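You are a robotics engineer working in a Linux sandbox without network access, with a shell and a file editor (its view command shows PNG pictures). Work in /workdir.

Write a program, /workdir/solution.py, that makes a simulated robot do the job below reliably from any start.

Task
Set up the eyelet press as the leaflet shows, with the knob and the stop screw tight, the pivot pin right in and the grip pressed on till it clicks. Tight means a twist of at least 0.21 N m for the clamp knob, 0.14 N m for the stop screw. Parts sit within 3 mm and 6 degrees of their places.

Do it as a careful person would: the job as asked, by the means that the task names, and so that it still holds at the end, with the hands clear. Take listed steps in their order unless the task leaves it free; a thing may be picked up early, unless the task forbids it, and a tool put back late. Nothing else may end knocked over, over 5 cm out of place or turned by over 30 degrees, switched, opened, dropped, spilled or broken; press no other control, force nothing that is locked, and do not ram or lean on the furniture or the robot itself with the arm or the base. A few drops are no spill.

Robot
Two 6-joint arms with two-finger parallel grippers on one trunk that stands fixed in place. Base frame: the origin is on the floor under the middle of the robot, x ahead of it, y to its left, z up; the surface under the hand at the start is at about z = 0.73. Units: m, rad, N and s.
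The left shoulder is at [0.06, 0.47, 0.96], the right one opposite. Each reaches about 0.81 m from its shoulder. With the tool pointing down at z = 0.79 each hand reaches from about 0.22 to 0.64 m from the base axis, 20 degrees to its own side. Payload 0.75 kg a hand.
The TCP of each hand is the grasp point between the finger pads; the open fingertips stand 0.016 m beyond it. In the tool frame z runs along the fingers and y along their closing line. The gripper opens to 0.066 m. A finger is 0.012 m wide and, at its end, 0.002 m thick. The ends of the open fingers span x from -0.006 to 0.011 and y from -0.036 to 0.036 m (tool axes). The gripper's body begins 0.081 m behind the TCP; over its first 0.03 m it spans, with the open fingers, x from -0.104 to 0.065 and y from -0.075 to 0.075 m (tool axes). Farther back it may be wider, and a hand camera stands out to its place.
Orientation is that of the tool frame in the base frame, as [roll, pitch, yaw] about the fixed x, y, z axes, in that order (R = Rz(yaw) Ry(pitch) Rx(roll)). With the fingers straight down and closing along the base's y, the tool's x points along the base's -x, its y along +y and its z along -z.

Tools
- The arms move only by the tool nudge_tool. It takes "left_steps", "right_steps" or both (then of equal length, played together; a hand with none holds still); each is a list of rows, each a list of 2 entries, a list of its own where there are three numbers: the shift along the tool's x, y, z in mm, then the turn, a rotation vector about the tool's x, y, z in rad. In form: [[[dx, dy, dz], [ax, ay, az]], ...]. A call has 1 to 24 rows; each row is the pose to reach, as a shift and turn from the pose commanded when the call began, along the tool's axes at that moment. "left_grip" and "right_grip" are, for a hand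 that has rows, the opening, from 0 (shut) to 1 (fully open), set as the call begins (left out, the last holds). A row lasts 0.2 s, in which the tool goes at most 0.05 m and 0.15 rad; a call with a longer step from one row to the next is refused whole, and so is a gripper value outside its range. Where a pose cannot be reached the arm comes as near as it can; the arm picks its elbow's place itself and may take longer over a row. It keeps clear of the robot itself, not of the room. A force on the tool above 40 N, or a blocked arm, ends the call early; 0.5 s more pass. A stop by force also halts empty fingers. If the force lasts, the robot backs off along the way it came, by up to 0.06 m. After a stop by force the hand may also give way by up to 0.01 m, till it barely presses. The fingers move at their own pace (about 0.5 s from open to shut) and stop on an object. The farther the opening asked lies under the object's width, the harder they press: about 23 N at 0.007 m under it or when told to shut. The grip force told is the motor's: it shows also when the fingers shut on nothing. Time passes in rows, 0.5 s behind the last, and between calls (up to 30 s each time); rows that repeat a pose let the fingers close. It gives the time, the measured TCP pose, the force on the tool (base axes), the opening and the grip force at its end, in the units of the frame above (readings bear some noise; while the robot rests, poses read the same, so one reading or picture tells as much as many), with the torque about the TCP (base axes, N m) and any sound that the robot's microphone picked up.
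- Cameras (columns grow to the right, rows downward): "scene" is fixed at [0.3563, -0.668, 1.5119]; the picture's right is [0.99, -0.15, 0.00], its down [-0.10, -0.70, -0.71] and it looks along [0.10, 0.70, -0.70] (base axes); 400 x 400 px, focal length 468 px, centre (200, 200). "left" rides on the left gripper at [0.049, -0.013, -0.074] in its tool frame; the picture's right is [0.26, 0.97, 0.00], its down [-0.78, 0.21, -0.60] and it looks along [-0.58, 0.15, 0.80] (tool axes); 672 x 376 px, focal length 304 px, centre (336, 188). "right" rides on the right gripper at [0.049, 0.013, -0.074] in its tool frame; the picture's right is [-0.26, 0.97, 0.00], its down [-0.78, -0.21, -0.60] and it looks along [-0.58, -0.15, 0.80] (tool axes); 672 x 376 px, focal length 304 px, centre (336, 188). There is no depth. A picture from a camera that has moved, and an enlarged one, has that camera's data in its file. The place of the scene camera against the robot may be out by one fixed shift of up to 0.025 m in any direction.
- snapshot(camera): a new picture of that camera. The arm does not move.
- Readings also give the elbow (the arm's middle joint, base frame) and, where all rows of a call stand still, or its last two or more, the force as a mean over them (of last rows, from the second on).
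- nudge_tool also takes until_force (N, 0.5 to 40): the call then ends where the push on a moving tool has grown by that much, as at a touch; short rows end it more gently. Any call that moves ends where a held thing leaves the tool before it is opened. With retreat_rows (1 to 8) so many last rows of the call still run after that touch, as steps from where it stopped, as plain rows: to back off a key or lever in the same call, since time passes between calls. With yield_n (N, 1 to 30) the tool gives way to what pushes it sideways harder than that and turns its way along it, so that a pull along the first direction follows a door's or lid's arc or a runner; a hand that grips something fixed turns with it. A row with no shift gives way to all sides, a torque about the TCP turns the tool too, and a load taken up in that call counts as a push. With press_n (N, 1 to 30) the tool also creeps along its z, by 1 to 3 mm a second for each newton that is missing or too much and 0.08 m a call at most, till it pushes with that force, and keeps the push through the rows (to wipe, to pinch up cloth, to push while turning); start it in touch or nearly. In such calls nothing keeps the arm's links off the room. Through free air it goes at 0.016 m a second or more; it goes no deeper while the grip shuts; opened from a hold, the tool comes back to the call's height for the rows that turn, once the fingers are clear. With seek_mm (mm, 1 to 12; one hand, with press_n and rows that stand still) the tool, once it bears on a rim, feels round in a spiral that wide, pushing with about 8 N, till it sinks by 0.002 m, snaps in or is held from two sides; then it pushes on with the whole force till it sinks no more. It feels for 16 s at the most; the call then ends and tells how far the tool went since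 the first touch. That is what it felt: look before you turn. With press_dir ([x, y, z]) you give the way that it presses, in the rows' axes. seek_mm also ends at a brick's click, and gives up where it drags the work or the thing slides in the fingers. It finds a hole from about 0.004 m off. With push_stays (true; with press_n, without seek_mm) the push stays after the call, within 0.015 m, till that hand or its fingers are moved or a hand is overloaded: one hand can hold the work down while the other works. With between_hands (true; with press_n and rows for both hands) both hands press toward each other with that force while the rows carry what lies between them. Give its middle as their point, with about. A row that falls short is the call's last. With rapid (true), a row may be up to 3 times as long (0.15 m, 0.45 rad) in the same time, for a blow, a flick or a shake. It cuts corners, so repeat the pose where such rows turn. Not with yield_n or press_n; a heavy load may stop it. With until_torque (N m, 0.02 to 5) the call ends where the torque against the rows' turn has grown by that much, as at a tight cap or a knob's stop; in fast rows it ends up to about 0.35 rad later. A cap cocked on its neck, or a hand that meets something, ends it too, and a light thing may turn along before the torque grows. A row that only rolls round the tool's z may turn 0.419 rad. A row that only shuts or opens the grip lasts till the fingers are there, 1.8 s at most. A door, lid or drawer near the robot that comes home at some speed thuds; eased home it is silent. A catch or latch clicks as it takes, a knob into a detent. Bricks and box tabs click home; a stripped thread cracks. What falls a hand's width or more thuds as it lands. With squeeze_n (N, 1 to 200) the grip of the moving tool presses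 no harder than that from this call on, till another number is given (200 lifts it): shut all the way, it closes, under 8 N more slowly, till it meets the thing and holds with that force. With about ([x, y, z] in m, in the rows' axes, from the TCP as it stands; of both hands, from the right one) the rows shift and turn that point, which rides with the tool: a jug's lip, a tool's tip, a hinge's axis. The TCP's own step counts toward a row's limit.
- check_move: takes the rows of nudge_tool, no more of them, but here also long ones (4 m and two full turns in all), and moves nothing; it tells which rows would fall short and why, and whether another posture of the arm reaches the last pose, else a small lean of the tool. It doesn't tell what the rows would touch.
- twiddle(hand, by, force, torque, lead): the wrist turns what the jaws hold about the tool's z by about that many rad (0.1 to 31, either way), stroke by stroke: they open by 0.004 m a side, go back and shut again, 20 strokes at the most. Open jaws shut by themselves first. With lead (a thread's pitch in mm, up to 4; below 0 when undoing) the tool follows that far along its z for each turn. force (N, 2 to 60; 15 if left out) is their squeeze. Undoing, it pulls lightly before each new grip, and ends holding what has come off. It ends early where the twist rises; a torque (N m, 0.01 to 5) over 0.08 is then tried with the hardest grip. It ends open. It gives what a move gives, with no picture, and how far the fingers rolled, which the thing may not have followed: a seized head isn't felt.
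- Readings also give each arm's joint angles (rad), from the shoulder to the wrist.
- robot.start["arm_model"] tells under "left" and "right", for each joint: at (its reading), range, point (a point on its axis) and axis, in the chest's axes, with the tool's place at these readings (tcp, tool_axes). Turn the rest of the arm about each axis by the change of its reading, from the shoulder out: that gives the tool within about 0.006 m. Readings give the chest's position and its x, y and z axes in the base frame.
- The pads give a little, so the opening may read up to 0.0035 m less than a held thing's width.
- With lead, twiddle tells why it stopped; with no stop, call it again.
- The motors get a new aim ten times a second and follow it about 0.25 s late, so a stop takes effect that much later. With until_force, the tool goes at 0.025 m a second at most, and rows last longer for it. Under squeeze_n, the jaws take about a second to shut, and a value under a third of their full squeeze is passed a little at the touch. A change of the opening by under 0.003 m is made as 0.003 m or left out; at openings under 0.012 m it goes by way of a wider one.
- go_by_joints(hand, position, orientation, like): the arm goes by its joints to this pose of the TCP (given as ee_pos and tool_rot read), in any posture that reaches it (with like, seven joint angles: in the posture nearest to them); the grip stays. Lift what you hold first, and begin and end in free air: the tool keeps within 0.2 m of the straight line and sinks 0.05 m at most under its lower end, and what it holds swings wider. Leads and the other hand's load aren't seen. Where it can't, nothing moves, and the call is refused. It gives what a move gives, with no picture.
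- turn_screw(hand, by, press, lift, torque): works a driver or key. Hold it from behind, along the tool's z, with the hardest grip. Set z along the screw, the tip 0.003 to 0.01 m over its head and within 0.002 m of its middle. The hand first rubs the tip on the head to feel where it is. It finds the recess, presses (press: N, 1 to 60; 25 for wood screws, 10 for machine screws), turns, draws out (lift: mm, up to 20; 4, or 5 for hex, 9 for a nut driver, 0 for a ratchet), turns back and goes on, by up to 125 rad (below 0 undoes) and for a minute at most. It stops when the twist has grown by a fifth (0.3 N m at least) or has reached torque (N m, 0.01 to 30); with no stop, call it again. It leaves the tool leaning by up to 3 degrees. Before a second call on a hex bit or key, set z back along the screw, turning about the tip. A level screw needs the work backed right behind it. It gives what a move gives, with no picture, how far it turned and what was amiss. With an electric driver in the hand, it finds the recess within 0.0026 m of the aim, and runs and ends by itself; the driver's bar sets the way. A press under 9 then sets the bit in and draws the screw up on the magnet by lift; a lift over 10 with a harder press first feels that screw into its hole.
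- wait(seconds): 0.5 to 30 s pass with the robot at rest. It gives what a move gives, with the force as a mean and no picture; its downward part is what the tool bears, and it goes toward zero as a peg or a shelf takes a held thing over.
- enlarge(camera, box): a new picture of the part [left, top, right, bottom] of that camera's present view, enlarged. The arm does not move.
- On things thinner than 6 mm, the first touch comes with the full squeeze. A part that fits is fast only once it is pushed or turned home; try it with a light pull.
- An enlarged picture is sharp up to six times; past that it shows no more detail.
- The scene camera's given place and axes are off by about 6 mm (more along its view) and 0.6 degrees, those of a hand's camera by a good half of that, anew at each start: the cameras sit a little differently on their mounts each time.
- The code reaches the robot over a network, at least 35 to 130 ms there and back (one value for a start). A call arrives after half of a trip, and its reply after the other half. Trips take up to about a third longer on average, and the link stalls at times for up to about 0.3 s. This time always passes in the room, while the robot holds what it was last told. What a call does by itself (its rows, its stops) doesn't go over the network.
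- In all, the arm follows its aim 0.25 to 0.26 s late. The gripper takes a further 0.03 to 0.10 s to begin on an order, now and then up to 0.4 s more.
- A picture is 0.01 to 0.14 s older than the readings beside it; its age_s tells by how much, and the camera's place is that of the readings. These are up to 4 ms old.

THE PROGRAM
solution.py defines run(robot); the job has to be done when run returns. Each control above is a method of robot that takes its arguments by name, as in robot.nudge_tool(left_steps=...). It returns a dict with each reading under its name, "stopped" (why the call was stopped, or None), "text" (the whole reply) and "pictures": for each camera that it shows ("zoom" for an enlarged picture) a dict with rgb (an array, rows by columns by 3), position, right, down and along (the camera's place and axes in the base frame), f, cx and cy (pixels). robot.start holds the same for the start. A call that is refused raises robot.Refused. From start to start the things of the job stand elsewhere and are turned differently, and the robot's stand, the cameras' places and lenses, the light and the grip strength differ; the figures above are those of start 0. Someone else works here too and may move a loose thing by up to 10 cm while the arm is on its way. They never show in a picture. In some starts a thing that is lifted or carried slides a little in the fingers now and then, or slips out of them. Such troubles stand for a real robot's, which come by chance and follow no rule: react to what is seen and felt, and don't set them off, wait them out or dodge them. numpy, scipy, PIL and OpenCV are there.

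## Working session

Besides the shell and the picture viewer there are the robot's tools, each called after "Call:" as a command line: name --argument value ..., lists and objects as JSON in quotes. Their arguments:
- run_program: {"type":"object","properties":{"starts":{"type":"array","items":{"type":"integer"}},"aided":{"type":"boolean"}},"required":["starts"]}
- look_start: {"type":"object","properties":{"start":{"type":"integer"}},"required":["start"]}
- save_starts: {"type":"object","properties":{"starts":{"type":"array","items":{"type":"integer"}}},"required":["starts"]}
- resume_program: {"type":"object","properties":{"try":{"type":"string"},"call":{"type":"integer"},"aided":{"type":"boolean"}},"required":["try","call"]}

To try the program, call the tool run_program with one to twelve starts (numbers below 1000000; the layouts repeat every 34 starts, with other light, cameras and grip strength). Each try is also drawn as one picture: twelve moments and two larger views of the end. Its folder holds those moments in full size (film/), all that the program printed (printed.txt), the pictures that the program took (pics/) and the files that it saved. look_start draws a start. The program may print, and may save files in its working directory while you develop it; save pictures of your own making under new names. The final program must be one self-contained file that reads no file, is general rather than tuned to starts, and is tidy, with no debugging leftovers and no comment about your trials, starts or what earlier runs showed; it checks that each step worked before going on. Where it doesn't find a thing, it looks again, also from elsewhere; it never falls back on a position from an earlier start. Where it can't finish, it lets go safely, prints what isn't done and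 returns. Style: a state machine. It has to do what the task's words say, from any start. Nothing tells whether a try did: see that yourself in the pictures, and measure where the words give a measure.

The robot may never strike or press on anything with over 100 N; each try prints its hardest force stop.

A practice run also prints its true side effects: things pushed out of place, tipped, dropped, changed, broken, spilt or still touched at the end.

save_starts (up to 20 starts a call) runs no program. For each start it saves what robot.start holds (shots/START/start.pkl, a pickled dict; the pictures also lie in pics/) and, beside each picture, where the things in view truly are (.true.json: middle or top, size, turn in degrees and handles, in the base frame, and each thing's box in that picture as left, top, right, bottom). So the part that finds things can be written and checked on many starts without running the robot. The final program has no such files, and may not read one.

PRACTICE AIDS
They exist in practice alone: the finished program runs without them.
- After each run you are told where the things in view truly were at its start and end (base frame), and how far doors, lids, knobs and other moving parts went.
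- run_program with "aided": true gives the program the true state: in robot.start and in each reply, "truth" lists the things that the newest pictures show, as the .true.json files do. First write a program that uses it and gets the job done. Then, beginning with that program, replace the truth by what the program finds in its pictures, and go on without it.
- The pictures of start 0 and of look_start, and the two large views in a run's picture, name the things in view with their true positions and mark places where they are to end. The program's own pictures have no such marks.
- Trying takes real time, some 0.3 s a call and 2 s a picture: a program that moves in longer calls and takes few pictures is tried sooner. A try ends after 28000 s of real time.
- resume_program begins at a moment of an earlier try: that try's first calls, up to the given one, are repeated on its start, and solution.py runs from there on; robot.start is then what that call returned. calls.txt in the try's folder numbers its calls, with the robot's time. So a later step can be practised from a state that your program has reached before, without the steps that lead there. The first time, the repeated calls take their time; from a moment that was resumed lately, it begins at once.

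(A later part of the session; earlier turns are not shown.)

View /workdir/pics/m.png

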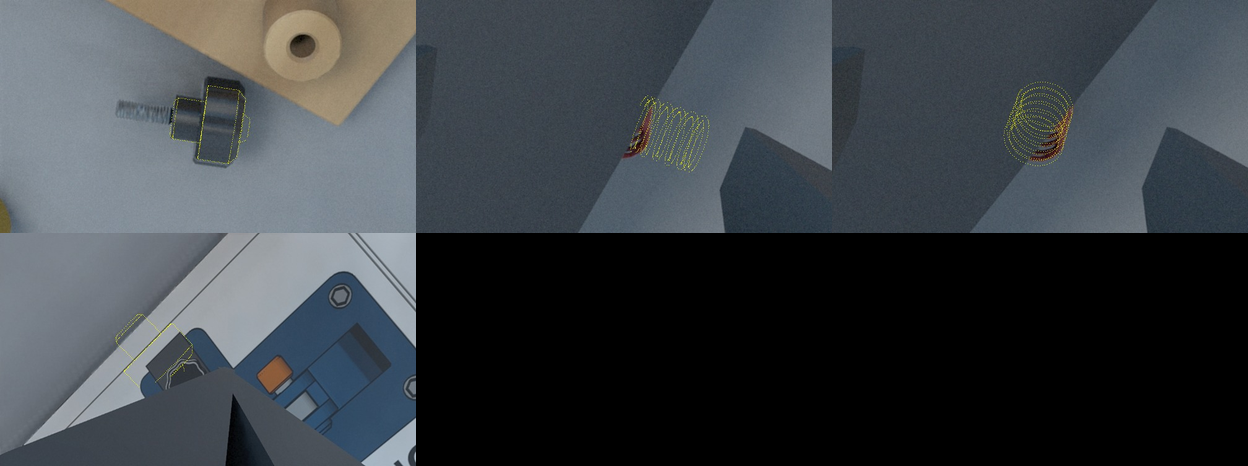

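```bash
cd /workdir && wc -l src/*.py && cat src/n_job.py src/m_secure.py
```

```text
   143 src/a_base.py
   120 src/b_shape.py
   237 src/c_models.py
   228 src/d_vision.py
   139 src/e_plan.py
    88 src/f_calib.py
   167 src/g_arm.py
   167 src/h_find.py
   376 src/i_sight.py
   207 src/j_hold.py
   219 src/k_work.py
   114 src/l_fit.py
   108 src/m_secure.py
   203 src/n_job.py
  2516 total


# ------------------------------------------------------------------- the job

# The forces with which a part is pushed home while it is held, and afterwards with the fingertips.
PUSHES = {"shoe": (3,), "pin": (4,), "grip": (4, 8, 11, 14)}
POKES = {"shoe": (1.5, 3), "pin": (2, 5, 9), "grip": range(4, 35, 3)}


class Job(Finisher):
    """The state machine: each state does one step and gives the state that follows."""

    def __init__(self, robot):
        super().__init__(robot)
        self.part, self.moving, self.hand, self.stances = "shoe", None, "left", {}
        self.secured, self.checked, self.unwanted = set(), set(), set()
        self.calibrated, self.reviewed = False, False
        self.searches, self.troubles = collections.Counter(), collections.Counter()

    def run(self):
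        state = self.calibrating
        while state:
            note("STATE", state.__name__, self.part)
            try:
                state = state()
            except (Trouble, self.robot.Refused) as trouble:
                note("TROUBLE", trouble)
                self.troubles[self.part] += 1
                state = self.recovering
                if self.troubles[self.part] > 12:
                    print("Giving up:", trouble)
                    state = self.finishing

    def calibrating(self):
        for hand in HANDS:
            self.park(OTHER[hand])
            self.find_press(hand)
            self.things = {"clutter": pose(None, MIDDLE), "backdrop": self.calibration.press}
            self.calibrate(hand)
        self.calibrated = True
        return self.choosing

    def missing(self):
        """The things that are to be looked for: all for a while, and the part that is due until it is found."""
        return [name for name in BOARDS[::-1] + tuple(SEATS) if name not in self.things and not self.holder(name)
                and (self.searches[name] < 2 or name in (self.part, MATES.get(self.part)))]

    def choosing(self):
        """Goes through the parts in the leaflet's order, and at the end checks them all once more."""
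        due = [name for name in SEATS if name not in self.checked]
        if not due and not self.reviewed:
            self.checked, self.reviewed = set(), True
            return self.choosing
        if not due:
            return self.finishing
        self.part = "pin" if self.steadying else due[0]
        if self.part in self.placed:
            return self.checking
        if self.missing():
            self.unwanted = set(SEATS)
        self.unwanted = {name for name in self.unwanted if self.holder(name)}
        if self.unwanted:
            return self.unloading
        if self.missing():
            return self.searching
        self.things.pop("clutter", None)
        return self.fetching

    def searching(self):
        names = self.missing()
        name = names[0]
        names = [name] if name in BOARDS else names
        centre = self.last_seen.get(name, apply(self.calibration.press, (-0.05, -0.25 if name == "rest" else 0.24, 0)))
        spread_by = (0.07 if name in self.last_seen else 0.17) * (1 + self.searches[name])
        self.survey(names, centre, spread_by)
        for name in names:
            self.searches[name] = 0 if name in self.things else self.searches[name] + 1
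        if self.searches[names[0]]:
            self.troubles[self.part] += 2 * (names[0] in (self.part, MATES.get(self.part)))
            raise Trouble("the " + names[0] + " was not found")
        return self.choosing

    def next_moves(self):
        """The part to handle now and its stances. The pin has to be in hand before the lever goes to its seat."""
        if self.part != "lever":
            return self.plan_past_others(self.part)
        if self.holder("pin"):
            chain = self.plan("pin")
            return self.plan_past_others("lever") if len(chain) == 1 else ("pin", chain)
        name, chain = self.plan_past_others("lever")
        return self.plan_past_others("pin") if name == "lever" and 0 < len(chain) < 3 else (name, chain)

    def fetching(self):
        """Makes the next move toward holding the part that is due before its seat."""
        self.moving, chain = self.next_moves()
        note("PLAN", self.moving, " | ".join("%s c%.1f+%.1f t%.0f" % (s.hand[0], s.cost, s.hold.cost, math.acos(min(1, -s.T[2, 2])) / DEG) for s in chain))
        if not chain:
            self.unwanted, self.booked = set(SEATS), {}
            raise Trouble("there is no way to handle the " + self.moving)
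        self.hand, self.stances[self.moving] = chain[0].hand, chain[0]
        if chain[0].place.seated:
            return self.inserting
        if self.holder(self.moving):
            self.put(chain[0])
        else:
            self.take(self.moving, chain[0])
            self.unwanted = set() if chain[-1].place.seated else {self.moving}
        return self.choosing

    def unloading(self):
        """Lays a held part on a clear spot of the bench."""
        self.steadying, self.moving = None, max(self.unwanted)
        self.withdraw(self.holder(self.moving))
        chain = self.plan(self.moving, aside=True)
        if not chain:
            raise Trouble("there is no place to lay the " + self.moving)
        self.put(chain[0])
        return self.choosing

    def inserting(self):
        self.insert(self.stances[self.part])
        if self.part != "lever":
            return self.releasing
        self.steadying = self.hand
        self.arms[self.hand].relax()
        return self.choosing

    def releasing(self):
        """Pushes the part home, if it is one that is pushed, and lets go of it."""
        arm, stance = self.arms[self.hand], self.stances[self.part]
        for force in PUSHES.get(self.part, ()):
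            if not arm.clicked():
                self.push(stance, 0, force)
        self.placed.add(self.part)
        self.secured = self.secured | {self.part} if arm.clicked() and self.part == "grip" else self.secured - {self.part}
        self.let_go(stance)
        return self.checking

    def checking(self):
        """Looks whether the part sits as it should, and decides what it still needs."""
        name = self.part
        if not self.measure(name, self.hand):
            self.placed.remove(name)
            self.forget(name)
            raise Trouble("the " + name + " is not in its seat")
        if name not in self.secured:
            if name in TWISTS:
                return self.tightening
            if name == "grip" or name in POKES and self.shortfall(name) > 0.0007:
                return self.pressing
        if self.shortfall(name) > (0.001 if name in TWISTS else 0.0022):
            self.secured.discard(name)
            self.placed -= {name} - set(TWISTS) - set(POKES)
            raise Trouble("the " + name + " is not right in")
        self.checked.add(name)
        if name == "die" and "knob" not in self.placed and self.shortfall("shoe") > 0.0007:
            self.checked.remove("shoe")
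            self.secured.discard("shoe")
        if self.steadying:
            self.part, self.hand, self.steadying = "lever", self.steadying, None
            return self.releasing
        return self.choosing

    def tightening(self):
        self.tighten(self.part)
        self.secured |= {self.part, SEATS[self.part].host}
        return self.checking

    def pressing(self):
        if not self.poke(self.part, POKES[self.part]) and self.part == "grip":
            raise Trouble("the grip has not clicked")
        self.secured.add(self.part)
        return self.checking

    def recovering(self):
        """Finds out what the hands still hold and gets them clear; the part that gave trouble will be taken up afresh."""
        for hand, (name, G) in list(self.held.items()):
            self.arms[hand].grip(0)
            if self.arms[hand].width < EMPTY:
                along, across = self.misfit(hand)
                self.things[name] = self.arms[hand].tool() @ self.held.pop(hand)[1]
                if name == self.part != "lever" and along < SEATS[name].entry + 0.003 and norm(across) < 0.004:
                    self.placed.add(name)
                else:
                    self.forget(name)
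        if self.steadying and not (self.holder("lever") and "pin" in self.placed):
            self.steadying, self.unwanted = None, set(MATES)
        self.unwanted.add(self.moving)
        for hand in set(HANDS) - {self.steadying}:
            self.withdraw(hand)
        return self.choosing if self.calibrated else self.calibrating

    def finishing(self):
        """Lays down what the hands still hold, takes them clear of the press and reports."""
        self.steadying = None
        for hand in HANDS:
            try:
                self.free(hand)
                self.park(hand)
            except (Trouble, self.robot.Refused) as trouble:
                print("The", hand, "hand could not be parked:", trouble)
        due = [name for name in SEATS if name not in self.checked]
        print("Not fitted, or not confirmed: " + ", ".join(due) if due else "The press is set up.")


# ------------------------------------------------------ checking and securing

TWISTS = {"knob": 0.21, "screw": 0.14}
PITCH = 0.001


class Finisher(Fitter):
    """Checks parts that are in their seats, and drives them home."""

    def shortfall(self, name):
        """How far a part in its seat still has to go."""
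        return (SEATS[name].T[:3, 3] - apply(inv(self.frame(name)), self.things[name][:3, 3])) @ SEATS[name].way

    def fit_seated(self, hand, name, views):
        """Fits a part on the line of its way in; tells whether it is there, and straight."""
        shape, seat, frame, others = SHAPES[name], SEATS[name], self.frame(name), self.screens(hand, [name])
        turn = (0.005, 0.005, 0.015) if name == "shoe" else (0.03, 0.03, 0.6 if name in SPINS else 0.03)
        prior = spread(0.0003 if name == "lever" else 0.0008 + 0.004 * np.abs(seat.way), turn, frame[:3, :3])
        rough = views[-1].crop(middle(name, frame @ seat.T), shape.radius + 0.025, 2200)
        distances = (0,) if name == "lever" else (0, 0.003, 0.006, 0.009, self.shortfall(name))
        starts = [seat.before(frame, d) @ pose(rot(EZ * a * DEG)) for d in distances for a in SPINS.get(name, (0,))]
        fits = [(fit_edges(shape, T, [rough], prior, others, (4, 3, 2), most=300), T) for T in starts]
        fit, start = max(fits, key=lambda pair: pair[0].support)
        fit = fit_edges(shape, fit.T, views, prior, others, (3, 2, 1.3), start)
        off = gap(frame @ seat.T, fit.T)[0] @ frame[:3, :3]
        there = merit(fit) > 0.42 and norm(np.cross(off, seat.way)) < 0.003 and norm(swing(start[:3, 2], fit.T[:3, 2])) < 6 * DEG
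        note("seated", name, merit(fit), fit.count, off / MM, swing(start[:3, 2], fit.T[:3, 2]) / DEG, colour_share(name, fit.T, views[-1], self.neutral[hand]))
        show("seated_" + name, views[-1], [(shape, fit.T)], others)
        if there:
            self.things[name] = fit.T
        return there

    def measure(self, name, hand):
        """Sees a part and the press in the same pictures, from other sides if need be; tells whether it is in its seat."""
        seat = SEATS[name]
        place, way = self.frame(name) @ seat.T, self.frame(name)[:3, :3] @ seat.way * (1, 1, 0)
        spot = apply(place, (-0.05, 0, 0.012) if name == "shoe" else EZ * PINCHES[name][0][0] * MM)
        for eye in [eye for eye in (hand, OTHER[hand], hand) if eye != self.steadying]:
            side = unit((SHOULDER[eye] - spot) * (1, 1, 0)) + 0.7 * EZ + self.rng.normal(size=3) * 0.1
            self.park(OTHER[eye])
            if self.visit(eye, spot, 0.18 + SHAPES[name].radius / 2, side - 0.8 * way * (side @ way), without=SEATS, room=0.025):
                views = [self.look(eye), self.look(eye, middle(name, place), SHAPES[name].radius + 0.025)]
                if self.sight_press(eye, views) and all(self.fit_seated(eye, n, views) for n in (seat.host, name) if n in SEATS):
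                    return True
        return False

    def stroke(self, sweep, height, **options):
        """Grips a head, turns it through a sweep, opens and turns back; tells the share turned and whether the twist ended it."""
        arm = self.arms[sweep[0].hand]
        path = arm.postures([shifted(stance.T, EZ * height) for stance in sweep])
        arm.opening = 0
        reason = arm.follow(path[1:], free=False, push=-EZ, **options)
        reached = int(np.argmin([norm(q - arm.angles()) for q in path]))
        note("stroke", height / MM, reached, len(path) - 1, arm.width / MM, arm.reply[arm.hand + "_torque"], arm.reply[arm.hand + "_ft_force"])
        if abs(arm.width - sweep[0].hold.width) > 0.005:
            raise Trouble("the fingers missed the head that they were to turn")
        arm.opening = sweep[0].opening
        arm.follow(path[max(reached - 1, 0)::-1], pace=1)
        return reached / (len(path) - 1), "torque" in str(reason)

    def tighten(self, name):
        """Runs a thread down with a grip that slips before it strips, then turns slowly until the twist is felt."""
        sweep = best_sweep(name, self.calibration.press @ SEATS[name].T, self.spaces(name))
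        if not sweep:
            raise Trouble("there is no way to turn the " + name)
        hand, arm, height = sweep[0].hand, self.arms[sweep[0].hand], self.shortfall(name)
        T = shifted(sweep[0].T, EZ * height)
        self.park(OTHER[hand])
        arm.opening = sweep[0].opening = sweep[0].hold.width + 0.012
        self.travel(hand, inverse(hand, shifted(T, -T[:3, 2] * 0.04)))
        self.sight_press(hand, [self.look(hand)])
        self.way_out[hand] = (T, -T[:3, 2] * 0.04, arm.opening)
        arm.settle(T, PINCH, 0.001)
        for _ in range(60):
            share, tight = self.stroke(sweep, max(height, 0), pace=1, squeeze_n=22, until_torque=2.2 * TWISTS[name])
            height -= share * (len(sweep) - 1) * NOTCH / 360 * PITCH
            if height < (0.5 if tight else -0.5) * PITCH:
                break
        tight = any(self.stroke(sweep[:5], 0, pace=0.008, squeeze_n=200, until_torque=1.35 * TWISTS[name])[1] for _ in range(8))
        self.withdraw(hand)
        if not tight:
            raise Trouble("the " + name + " is not tight")

    def poke(self, name, forces):
        """Presses a part home with shut fingertips, harder and harder; tells whether it clicked."""
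        stance = best_poke(name, self.things[name], self.spaces(name))
        if stance is None:
            raise Trouble("there is no way to press on the " + name)
        hand, arm, out = stance.hand, self.arms[stance.hand], stance.place.exits[0]
        self.park(OTHER[hand])
        arm.opening = 0
        self.travel(hand, inverse(hand, shifted(stance.T, out)))
        self.way_out[hand] = (stance.T, out, 0)
        arm.settle(shifted(stance.T, unit(out) * 0.003), limit=0.001)
        T, arm.heard = shifted(stance.T, -unit(out) * self.shortfall(name)), ""
        aim = T
        for force in forces:
            stopped = arm.line(aim, free=False, pace=0.003, push=-unit(out) * force)
            stray = gap(arm.tool(), T)[0]
            note("poke", force, -stray @ self.calibration.press[:3, :3] / MM, np.array(arm.reply[hand + "_ft_force"]) @ self.calibration.press[:3, :3])
            if stopped or arm.clicked() or norm(stray) > 0.007:
                break
            aim = shifted(aim, stray - unit(out) * (stray @ unit(out)))
        arm.relax()
        self.withdraw(hand)
        return arm.clicked()
```

```bash
cd /workdir && cat src/i_sight.py
```

```text
# ----------------------------------------------------------------- looking

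MIDDLE = np.array([0.46, 0.02, BENCH_Z])


def camera_pose(picture):
    axes = np.c_[picture["right"], picture["down"], picture["along"]]
    return pose(Rotation.from_matrix(axes).as_matrix(), picture["position"])


def nearer_hand(point):
    return "left" if point[1] > 0 else "right"


class Cell:
    """The two arms, and what is known about the things before them."""

    def __init__(self, robot):
        self.robot, self.calibration = robot, Calibration()
        self.arms = {hand: Arm(robot, hand, self.calibration) for hand in HANDS}
        self.things, self.certainty, self.held, self.neutral = {}, {}, {}, {}
        self.rng, self.dead_ends, self.steadying, self.way_out = np.random.default_rng(0), [], None, {}

    def obstacles(self, without=()):
        known = dict(self.things)
        if self.calibration.press is None:
            known["unknown"] = pose(None, MIDDLE)
        else:
            known["press"] = self.calibration.press
        return [(SHAPES[name], T) for name, T in known.items() if name not in without]

    def held_points(self, hand):
        if hand not in self.held:
            return None
        name, T = self.held[hand]
        return apply(T, SHAPES[name].P[::len(SHAPES[name].P) // 120])

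    def body(self, hand):
        return body_balls(hand, self.arms[hand].angles(), self.arms[hand].width, self.held_points(hand))

    def space(self, hand):
        width = self.arms[hand].width if hand in self.held else max(self.arms[hand].width, self.arms[hand].opening)
        return Space(hand, self.obstacles(), width, self.held_points(hand), self.body(OTHER[hand]))

    def withdraw(self, hand):
        """Goes what is left of the straight way out of a tight spot, with the fingers open unless they carry a part."""
        if hand in self.way_out:
            arm, (T, shift, opening) = self.arms[hand], self.way_out.pop(hand)
            if hand not in self.held and arm.told < opening:
                arm.relax()
                arm.grip(opening)
            left = norm(shift) - gap(T, arm.tool())[0] @ unit(shift)
            if left > 0.004:
                arm.line(shifted(arm.tool(), unit(shift) * left), pace=0.01, free=False)

    def travel(self, hand, q, margin=0.025):
        """Takes an arm to a posture through free space."""
        self.withdraw(hand)
        path = None if q is None else self.space(hand).route(self.arms[hand].angles(), q, margin)
        if path is None:
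            raise Trouble("the " + hand + " arm finds no free way")
        self.arms[hand].follow(path)

    def waiting(self, hand):
        """A posture out of the other arm's way; a hand that carries something stays low over the bench."""
        for z, x in itertools.product((0.08, 0.12, 0.18) * (hand in self.held), (-0.08, -0.02, -0.14)):
            spot = apply(self.calibration.press, (x, -0.27 * SIDE[hand], z))
            q = inverse(hand, pose(tool_axes(heading(spot - SHOULDER[hand]), 0.15), spot))
            if comfortable(q) and self.space(hand).room(q) > 0.025:
                return q
        return PARKED

    def park(self, hand):
        if hand != self.steadying and norm(self.arms[hand].angles() - self.waiting(hand)) > 0.2:
            self.travel(hand, self.waiting(hand))

    def look(self, hand, point=None, radius=0.05):
        """A picture from a hand's camera, enlarged round a point if one is given."""
        arm = self.arms[hand]
        if point is None:
            picture = self.robot.snapshot(camera=hand)["pictures"][hand]
        else:
            lens = self.robot.start["pictures"][hand]
            size, c = np.array(lens["rgb"].shape[1::-1]), apply(inv(arm.camera()), point)
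            depth = max(c[2], 0.02)
            span = np.rint(size * np.clip(2 * radius * lens["f"] / depth / size[1], 1 / 6, 1))
            corner = np.clip(np.rint(np.array([lens["cx"], lens["cy"]]) + lens["f"] * c[:2] / depth - span / 2), 0, size - span)
            picture = self.robot.enlarge(camera=hand, box=np.r_[corner, corner + span].astype(int).tolist())["pictures"]["zoom"]
        arm.read_pose(camera_pose(picture) @ inv(CAMERA[hand]))
        return View(picture, arm.camera(), [(jaws_shape(arm.width), inv(self.calibration.mount[hand]))])

    def screens(self, hand, without=()):
        """Everything that may stand between a hand's camera and what it looks at."""
        other = self.arms[OTHER[hand]]
        held = [(SHAPES[name], self.arms[h].tool() @ T) for h, (name, T) in self.held.items() if name not in without]
        solid = self.obstacles(tuple(without) + ("unknown", "clutter", "backdrop"))
        return solid + held + [(jaws_shape(other.width), other.tool()), (SHAPES["palm"], other.tool())]

    def vantage(self, hand, point, distance, side=EZ, firmness=3.0, without=(), room=0.035):
        """A posture from which the hand's camera sees a point, as nearly as may be from that side."""
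        mount, here, options = self.calibration.mount[hand], self.arms[hand].angles(), []
        gaze = unit((0.5 * SIDE[hand], -0.3, 1) if hand in self.held else (0, -0.22, 1))
        for _ in range(1500):
            R = tool_axes(heading(point - SHOULDER[hand]) + self.rng.uniform(-1.7, 1.7), self.rng.uniform(-0.6, 1.6))
            R = R @ rot(EZ * self.rng.normal() * 0.8)
            sight, stretch = R @ mount[:3, :3] @ gaze, self.rng.uniform(-0.1, 0.9) ** 3
            q = inverse(hand, pose(R, point - R @ mount[:3, 3] - sight * distance * (1 + stretch)))
            if comfortable(q, 0.05):
                options.append((firmness * norm(sight + unit(side)) + 2 * stretch + 0.25 * norm(q - here), q))
        space, screens = self.space(hand), self.screens(hand, without)
        around = point + np.vstack([np.eye(3), -np.eye(3)[:2]]) * 0.006
        for _, q in sorted(options, key=lambda option: option[0]):
            eye = (forward(hand, q) @ mount)[:3, 3]
            if space.room(q) > room and not any(s.hides(apply(inv(T), around), apply(inv(T), eye), 0).any() for s, T in screens):
                return q
        return None

    def visit(self, hand, *args, **options):
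        q = self.vantage(hand, *args, **options)
        if q is not None:
            self.travel(hand, q)
        return q is not None

    def measure_mount(self, hand, views):
        """Finds where the camera sits on the hand from how it sees the fingers."""
        jaws = jaws_shape(self.arms[hand].width)
        views = [view.moved(CAMERA[hand], ()) for view in views]
        starts = [pose(None, d) for d in itertools.product(np.arange(-10, 11, 2) * MM, repeat=3)]
        starts = best_of([(views[-1].match(jaws, T, blur=4), T) for T in starts], 8)
        fit = max((fit_edges(jaws, T, views[-2:], spread(0.008, 0.005), (), (7, 4, 2), UPRIGHT, 200) for T in starts),
                  key=lambda f: f.support)
        fit = fit_edges(jaws, fit.T, views, spread(0.008, 0.006), (), (2, 1.5, 1), UPRIGHT)
        if fit.support > 0.45:
            self.calibration.mount[hand] = inv(fit.T) @ CAMERA[hand]
            self.calibration.mount_seen[hand] = (self.calibration.mount[hand], spread(0.0003, 0.004))
        note("mount", hand, fit.support, fit.T[:3, 3] / MM)

    def search_press(self, hand, view):
        """Tries the press on each large blue patch of a picture."""
        press, fits = SHAPES["press"], [Fit(UPRIGHT)]
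        _, red, yellow = tints(cv2.blur(view.rgb, (3, 3)), self.neutral[hand])
        for centre, _ in blobs((red < -0.2) & (yellow < -0.08), 250)[:3]:
            spot, guesses = view.on_level(centre, BENCH_Z + 0.045), []
            if norm(spot - MIDDLE) < 0.45:
                for yaw in np.arange(-64, 73, 8) * DEG:
                    R = rot(EZ * yaw)
                    guesses.append(slid(view, press, pose(R, spot - R @ (-0.005, 0.025, 0.045)), 30))
                fits += [fit_edges(press, T, [view], spread(0.02, 0.08), (), (8, 6, 4, 3, 2, 1.5, 1), most=400)
                         for T in best_of(guesses, 5)]
        return max(fits, key=lambda f: f.support * min(1, f.count / 200))

    def sight_press(self, hand, views, rough=False):
        """Fits the press in pictures taken from one posture and so corrects the calibration and the pictures' pose."""
        arm, press, T = self.arms[hand], SHAPES["press"], self.calibration.press
        others = self.screens(hand, ["press"])
        fit = fit_edges(press, T, views[:1], spread(0.003, 0.012), others, (5, 3, 2), most=400)
        if rough or fit.support < 0.55:
            eye, axis = views[0].T[:3, 3], views[0].T[:3, 2]
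            guesses = [slid(views[0], press, shifted(turned(T, axis * roll * DEG, eye), axis * depth), 55 if rough else 25, others, 2.5)
                       for roll in ((-7.5, -5, -2.5, 0, 2.5, 5, 7.5) if rough else (0,)) for depth in (-0.01, 0, 0.01)]
            fit = max([fit] + [fit_edges(press, G, views[:1], spread(0.02, 0.08), others, (8, 6, 4, 3, 2), most=400)
                               for G in best_of(guesses, 4 if rough else 2)], key=lambda f: f.support)
        fit = fit_edges(press, fit.T, views, spread(0.005, 0.03), others, (2.5, 1.5, 1))
        good = fit.support > 0.5 and fit.count > 100
        note("press", hand, fit.support, fit.count, (apply(fit.T, (0, 0, 0.08)) - apply(T, (0, 0, 0.08))) / MM)
        show("press", views[0], [(press, fit.T)], others, not good)
        if good:
            self.calibration.add(hand, arm.q, views[0].T, fit)
            for view in views:
                view.T = arm.camera()
        return good

    def find_press(self, hand):
        """Looks down on the bench from high up until the press is made out."""
        views = []
        for x, y in ((0, 0), (0, -0.15), (0, 0.15), (-0.1, 0), (0.08, 0)):
            spot = MIDDLE + (x, y, 0) if self.calibration.press is None else self.calibration.press[:3, 3] + (x / 2, y / 2, 0)
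            if self.visit(hand, spot, 0.44, (-0.35, -0.15 * SIDE[hand], 1), without=["press"]):
                views.append(self.look(hand))
                self.neutral[hand] = bench_colour(views[-1])
                self.measure_mount(hand, views[-2:])
                view = views[-1].moved(self.arms[hand].camera(), [(jaws_shape(OPEN), inv(self.calibration.mount[hand]))])
                fit = self.search_press(hand, view)
                note("search", hand, fit.support, fit.count)
                show("search", view, [(SHAPES["press"], fit.T)])
                if fit.support > 0.52 and fit.count > 150:
                    self.calibration.add(hand, self.arms[hand].q, view.T, fit)
                    return
        raise Trouble("the press was not found")

    def calibrate(self, hand):
        """Views the press from several sides, from afar at first."""
        seen, views = 0, []
        for distance, side in ((0.4, (-0.8, 0.5, 1)), (0.36, (0, 0.6, 1)), (0.33, (-0.7, -0.3, 1)), (0.28, (-0.1, 0, 1)),
                               (0.26, (-0.2, 1.2, 1)), (0.24, (-1.2, 0.8, 1)), (0.24, (-1.1, -0.3, 1))):
            spot = apply(self.calibration.press, (-0.01, 0.01, 0.07))
            if self.visit(hand, spot, distance, np.multiply(side, (1, -SIDE[hand], 1)), without=["press"], room=0.045):
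                views.append(self.look(hand))
                seen += self.sight_press(hand, views[-1:], rough=seen < 3)
        if seen < 4:
            raise Trouble("the " + hand + " camera does not make out the press")
        self.measure_mount(hand, views[-5:])
        self.calibration.solve()

    def roam(self, centre, spread_by):
        """Yields hands and their pictures, each aimed at the part of the bench that has been seen least so far."""
        cells = np.array([(x, y, BENCH_Z + 0.018) for x in np.arange(0.16, 0.76, 0.02) for y in np.arange(-0.56, 0.62, 0.02)])
        local = apply(inv(self.calibration.press), cells)
        cells = cells[on_workplace(local) & (SHAPES["press"].distance(local) > 0)]
        want = np.exp(-0.5 * (np.linalg.norm((cells - centre)[:, :2], axis=1) / spread_by) ** 2)
        near = np.exp(-0.5 * (cdist(cells, cells) / 0.07) ** 2).astype(np.float32)
        while True:
            k = (near @ want).argmax()
            hand = nearer_hand(cells[k] + self.rng.uniform(-0.04, 0.04))
            self.park(OTHER[hand])
            away = unit((cells[k] - self.calibration.press[:3, 3]) * (1, 1, 0))
            want *= 1 - 0.3 * near[k]
            if self.visit(hand, cells[k], 0.34, EZ + 0.2 * away + self.rng.normal(size=3) * 0.15, without=SHAPES):
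                view = self.look(hand)
                close = np.linalg.norm(cells - view.T[:3, 3], axis=1) < 0.47
                want[close & view.open_to(cells, self.screens(hand, self.things), 0.004)] *= 0.15
                yield hand, view

    def record(self, name, fit):
        """Keeps a sight of a resting thing, joined with the last one and set down on what it lies on."""
        fit = Fit(fit.T, loosened(fit.info, 0.0003, 0.004), fit.support, fit.count)
        if name in self.things and name in self.certainty:
            fit = fused(fit, Fit(self.things[name], loosened(self.certainty[name], 0.001, 0.008)))
        T, centre = fit.T, middle(name, fit.T)
        for axis in T[:3, :3].T[::-1][:3 if name in ("shoe", "lever") + BOARDS else 1]:
            square = EZ * np.sign(axis[2]) if abs(axis[2]) > 0.7 else unit(axis * (1, 1, 0))
            turn = swing(axis, square)
            if norm(turn) < (8 * DEG if abs(axis[2]) > 0.7 and name in TURNED else 2 * DEG):
                T = turned(T, turn, centre)
                if abs(axis[2]) > 0.7:
                    break
        fall = floor_under(centre, self.obstacles([name])) - lowest(name, T)
        cover = np.linalg.inv(fit.info)
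        if abs(fall) < 0.002 + min(2 * math.sqrt(cover[2, 2]), 0.004) or name in BOARDS:
            T = shifted(T, cover[:3, 2] / (cover[2, 2] + 0.0002 ** 2) * fall)
        note("record", name, merit(fit), middle(name, T) / MM, T[:3, 2], fall / MM)
        self.things[name], self.certainty[name] = T, fit.info

    def credible(self, hand, name, fit, view, least=0.5):
        """Whether a fit has the edges and the colour of a thing, and lies where a thing can lie."""
        centre = middle(name, fit.T)
        share = colour_share(name, fit.T, view, self.neutral[hand])
        clash = any(shape.distance(apply(inv(T), [centre]))[0] < 0 for shape, T in self.obstacles((name, "clutter", "backdrop") + BOARDS))
        note("try", name, merit(fit), fit.count, share, clash, centre / MM, (lowest(name, fit.T) - BENCH_Z) / MM)
        return (merit(fit) > least and share > (0.2 if name == "pin" else 0.4) and (name in BOARDS or not clash)
                and -0.016 < lowest(name, fit.T) - BENCH_Z < 0.045)

    def leads(self, hand, view, name):
        """Pixels of a picture where something that is not yet known might be that thing."""
        press, found = self.calibration.press, []
        if TINTS[name] is not STEEL:
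            known = self.screens(hand, () if name in BOARDS else BOARDS + ("press",))
            mask = tinted(name, cv2.blur(view.rgb, (3, 3)), self.neutral[hand]) & ~view.fingers() & ~view.cover(known, 2)
            mask &= darker(view) if name in ("knob", "grip", "shoe") else True
            area = (SHAPES[name].radius * view.f / (view.T[2, 3] - BENCH_Z)) ** 2
            found = [uv for uv, size in blobs(mask, 0.12 * area, 5) if size < 6 * area]
        if TINTS[name] is STEEL or name in ("shoe", "knob"):
            found += list(oddities(view, self.screens(hand), press)[:5])
        spots = [view.on_level(uv, BENCH_Z + 0.015) for uv in found]
        return [spot for spot in spots if on_workplace(apply(inv(press), spot)) and norm(spot - view.T[:3, 3]) < 0.55][:7]

    def scan(self, hand, view, names):
        """Searches a picture for things, enlarging the small ones; gives (name, fit) pairs, the likeliest first."""
        others, enlarged, found = self.screens(hand), [], []
        for name in names:
            radius = SHAPES[name].radius
            for spot in self.leads(hand, view, name):
                if sum(norm(spot - place) < 0.015 for tried, place in self.dead_ends if tried == name) > 1:
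                    continue
                close = view if radius > 0.03 else next((v for place, v in enlarged if norm(place - spot) < 0.01), None)
                if close is None:
                    close = self.look(hand, spot, 0.045)
                    enlarged.append((spot, close))
                fit = recognise(name, close, close.project(spot)[0], min(radius, 0.09), others)
                show(name + "_try", close, [(SHAPES[name], fit.T)], others)
                if self.credible(hand, name, fit, close, 0.42):
                    found.append((merit(fit), (name, fit)))
                    if merit(fit) > 0.62:
                        break
                self.dead_ends.append((name, spot))
        return best_of(found, 12)

    def confirm(self, name, fit):
        """Goes to where a thing seemed to be and recognises it afresh."""
        shape, spot = SHAPES[name], middle(name, fit.T)
        hand = nearer_hand(spot)
        self.park(OTHER[hand])
        for _ in range(2):
            side = EZ + (0.3 if name in BOARDS else 0.7) * unit((SHOULDER[hand] - spot) * (1, 1, 0))
            if not self.visit(hand, spot, 0.2 + 1.4 * shape.radius, side, without=BOARDS + ("shoe",)):
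                return False
            view, others = self.look(hand, spot, shape.radius * 1.3 + 0.02), self.screens(hand)
            rivals = [n for n in (BOARDS if name in BOARDS else [name]) if n not in self.things]
            name, fit = max(((n, recognise(n, view, view.project(spot)[0], 0.012 + shape.radius * 0.6, others)) for n in rivals),
                            key=lambda pair: merit(pair[1]))
            show(name + "_conf", view, [(SHAPES[name], fit.T)], others)
            if not self.credible(hand, name, fit, view, 0.45):
                return False
            spot = middle(name, fit.T)
            if merit(fit) > 0.54 and view.open_to(apply(fit.T, SHAPES[name].P[::20])).mean() > 0.75:
                self.record(name, fit)
                for part, (board, T) in STOWED.items():
                    if board == name:
                        self.things.setdefault(part, self.things[name] @ T)
                return True
        return False

    def survey(self, names, centre, spread_by, views=14):
        """Looks about the bench, first round a centre, until the things are found; gives those that were not."""
        self.dead_ends = []
        pictures = itertools.islice(self.roam(centre, spread_by), views)
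        while missing := [name for name in names if name not in self.things]:
            hand, view = next(pictures, (None, None))
            if view is None:
                break
            show("survey", view)
            for name, fit in self.scan(hand, view, missing):
                if name not in self.things:
                    self.confirm(name, fit)
        return missing

    def sharpen(self, hand, name):
        """Looks closely at a resting thing; tells whether it is still about where it was."""
        shape, T, others = SHAPES[name], self.things[name], self.screens(hand, [name])
        view = self.look(hand, middle(name, T), shape.radius + 0.018)
        rough = view.crop(middle(name, T), shape.radius + 0.02, 2200)
        starts = [T @ pose(rot(EZ * a * DEG)) for a in SPINS.get(name, (0,))]
        fits = []
        for start in starts + [slid(rough, shape, S, 18, others)[1] for S in starts]:
            start = fit_edges(shape, start, [rough], looseness(name, start, 0.003, 0.002, 0.03), others, (4, 3, 2), most=300).T
            fits.append(fit_edges(shape, start, [view], looseness(name, start, 0.003, 0.002, 0.03), others, (3, 2, 1.3)))
        fit = max(fits, key=lambda f: merit(f) - 5 * norm(middle(name, f.T) - middle(name, T)))
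        if merit(fit) < 0.62 and not (name in STOWED and merit(fit) > 0.45):
            again = recognise(name, view, view.project(middle(name, T))[0], 0.02, others)
            if merit(again) > merit(fit) + 0.07 and self.credible(hand, name, again, view):
                fit = again
        show("sharp_" + name, view, [(shape, fit.T)], others)
        if merit(fit) > 0.42:
            self.record(name, fit)
        return merit(fit) > 0.42

    def inspect(self, hand, view=None):
        """Measures how a part sits in the fingers; tells whether it was made out there."""
        arm, (name, held) = self.arms[hand], self.held[hand]
        shape = SHAPES[name]
        view = view or self.look(hand, middle(name, arm.tool() @ held), shape.radius + 0.014)
        tool, others = arm.tool(), self.screens(hand, [name])

        def refit(T, widths):
            prior = spread((0.003, 0.0006, 0.003), (0.03, 0.2, 0.03), tool[:3, :3])
            if name in SPINS:
                spin = np.r_[0, 0, 0, T[:3, 2]]
                prior = np.linalg.inv(np.linalg.inv(prior) + 0.4 * np.outer(spin, spin))
            return fit_edges(shape, T, [view], pinned(prior, T, apply(tool, PINCH)), others, widths, most=400)

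        T = tool @ held
        fit = max((refit(T, widths) for widths in ((12, 7, 4, 2.5, 2), (4, 2.5, 2))), key=merit)
        if merit(fit) < 0.6:
            rough = view.crop(apply(tool, PINCH), 2 * shape.radius + 0.01, 2500)
            starts = [turned(T, tool[:3, 1] * a * DEG, apply(tool, PINCH)) for a in range(-90, 91, 5)]
            starts = best_of([slid(rough, shape, S, 20, others) for S in starts], 5)
            again = max((refit(S, (7, 4, 2.5, 2)) for S in starts), key=merit)
            fit = again if merit(again) > merit(fit) + 0.03 else fit
        now = inv(tool) @ fit.T
        note("inspect", name, merit(fit), fit.count, (middle(name, now) - middle(name, held)) / MM, swing(held[:3, 2], now[:3, 2]) / DEG, arm.width / MM)
        show("held_" + name, view, [(shape, fit.T)], others)
        if merit(fit) > 0.35:
            self.held[hand], self.certainty[name] = (name, now), fit.info
        return merit(fit) > 0.35
```

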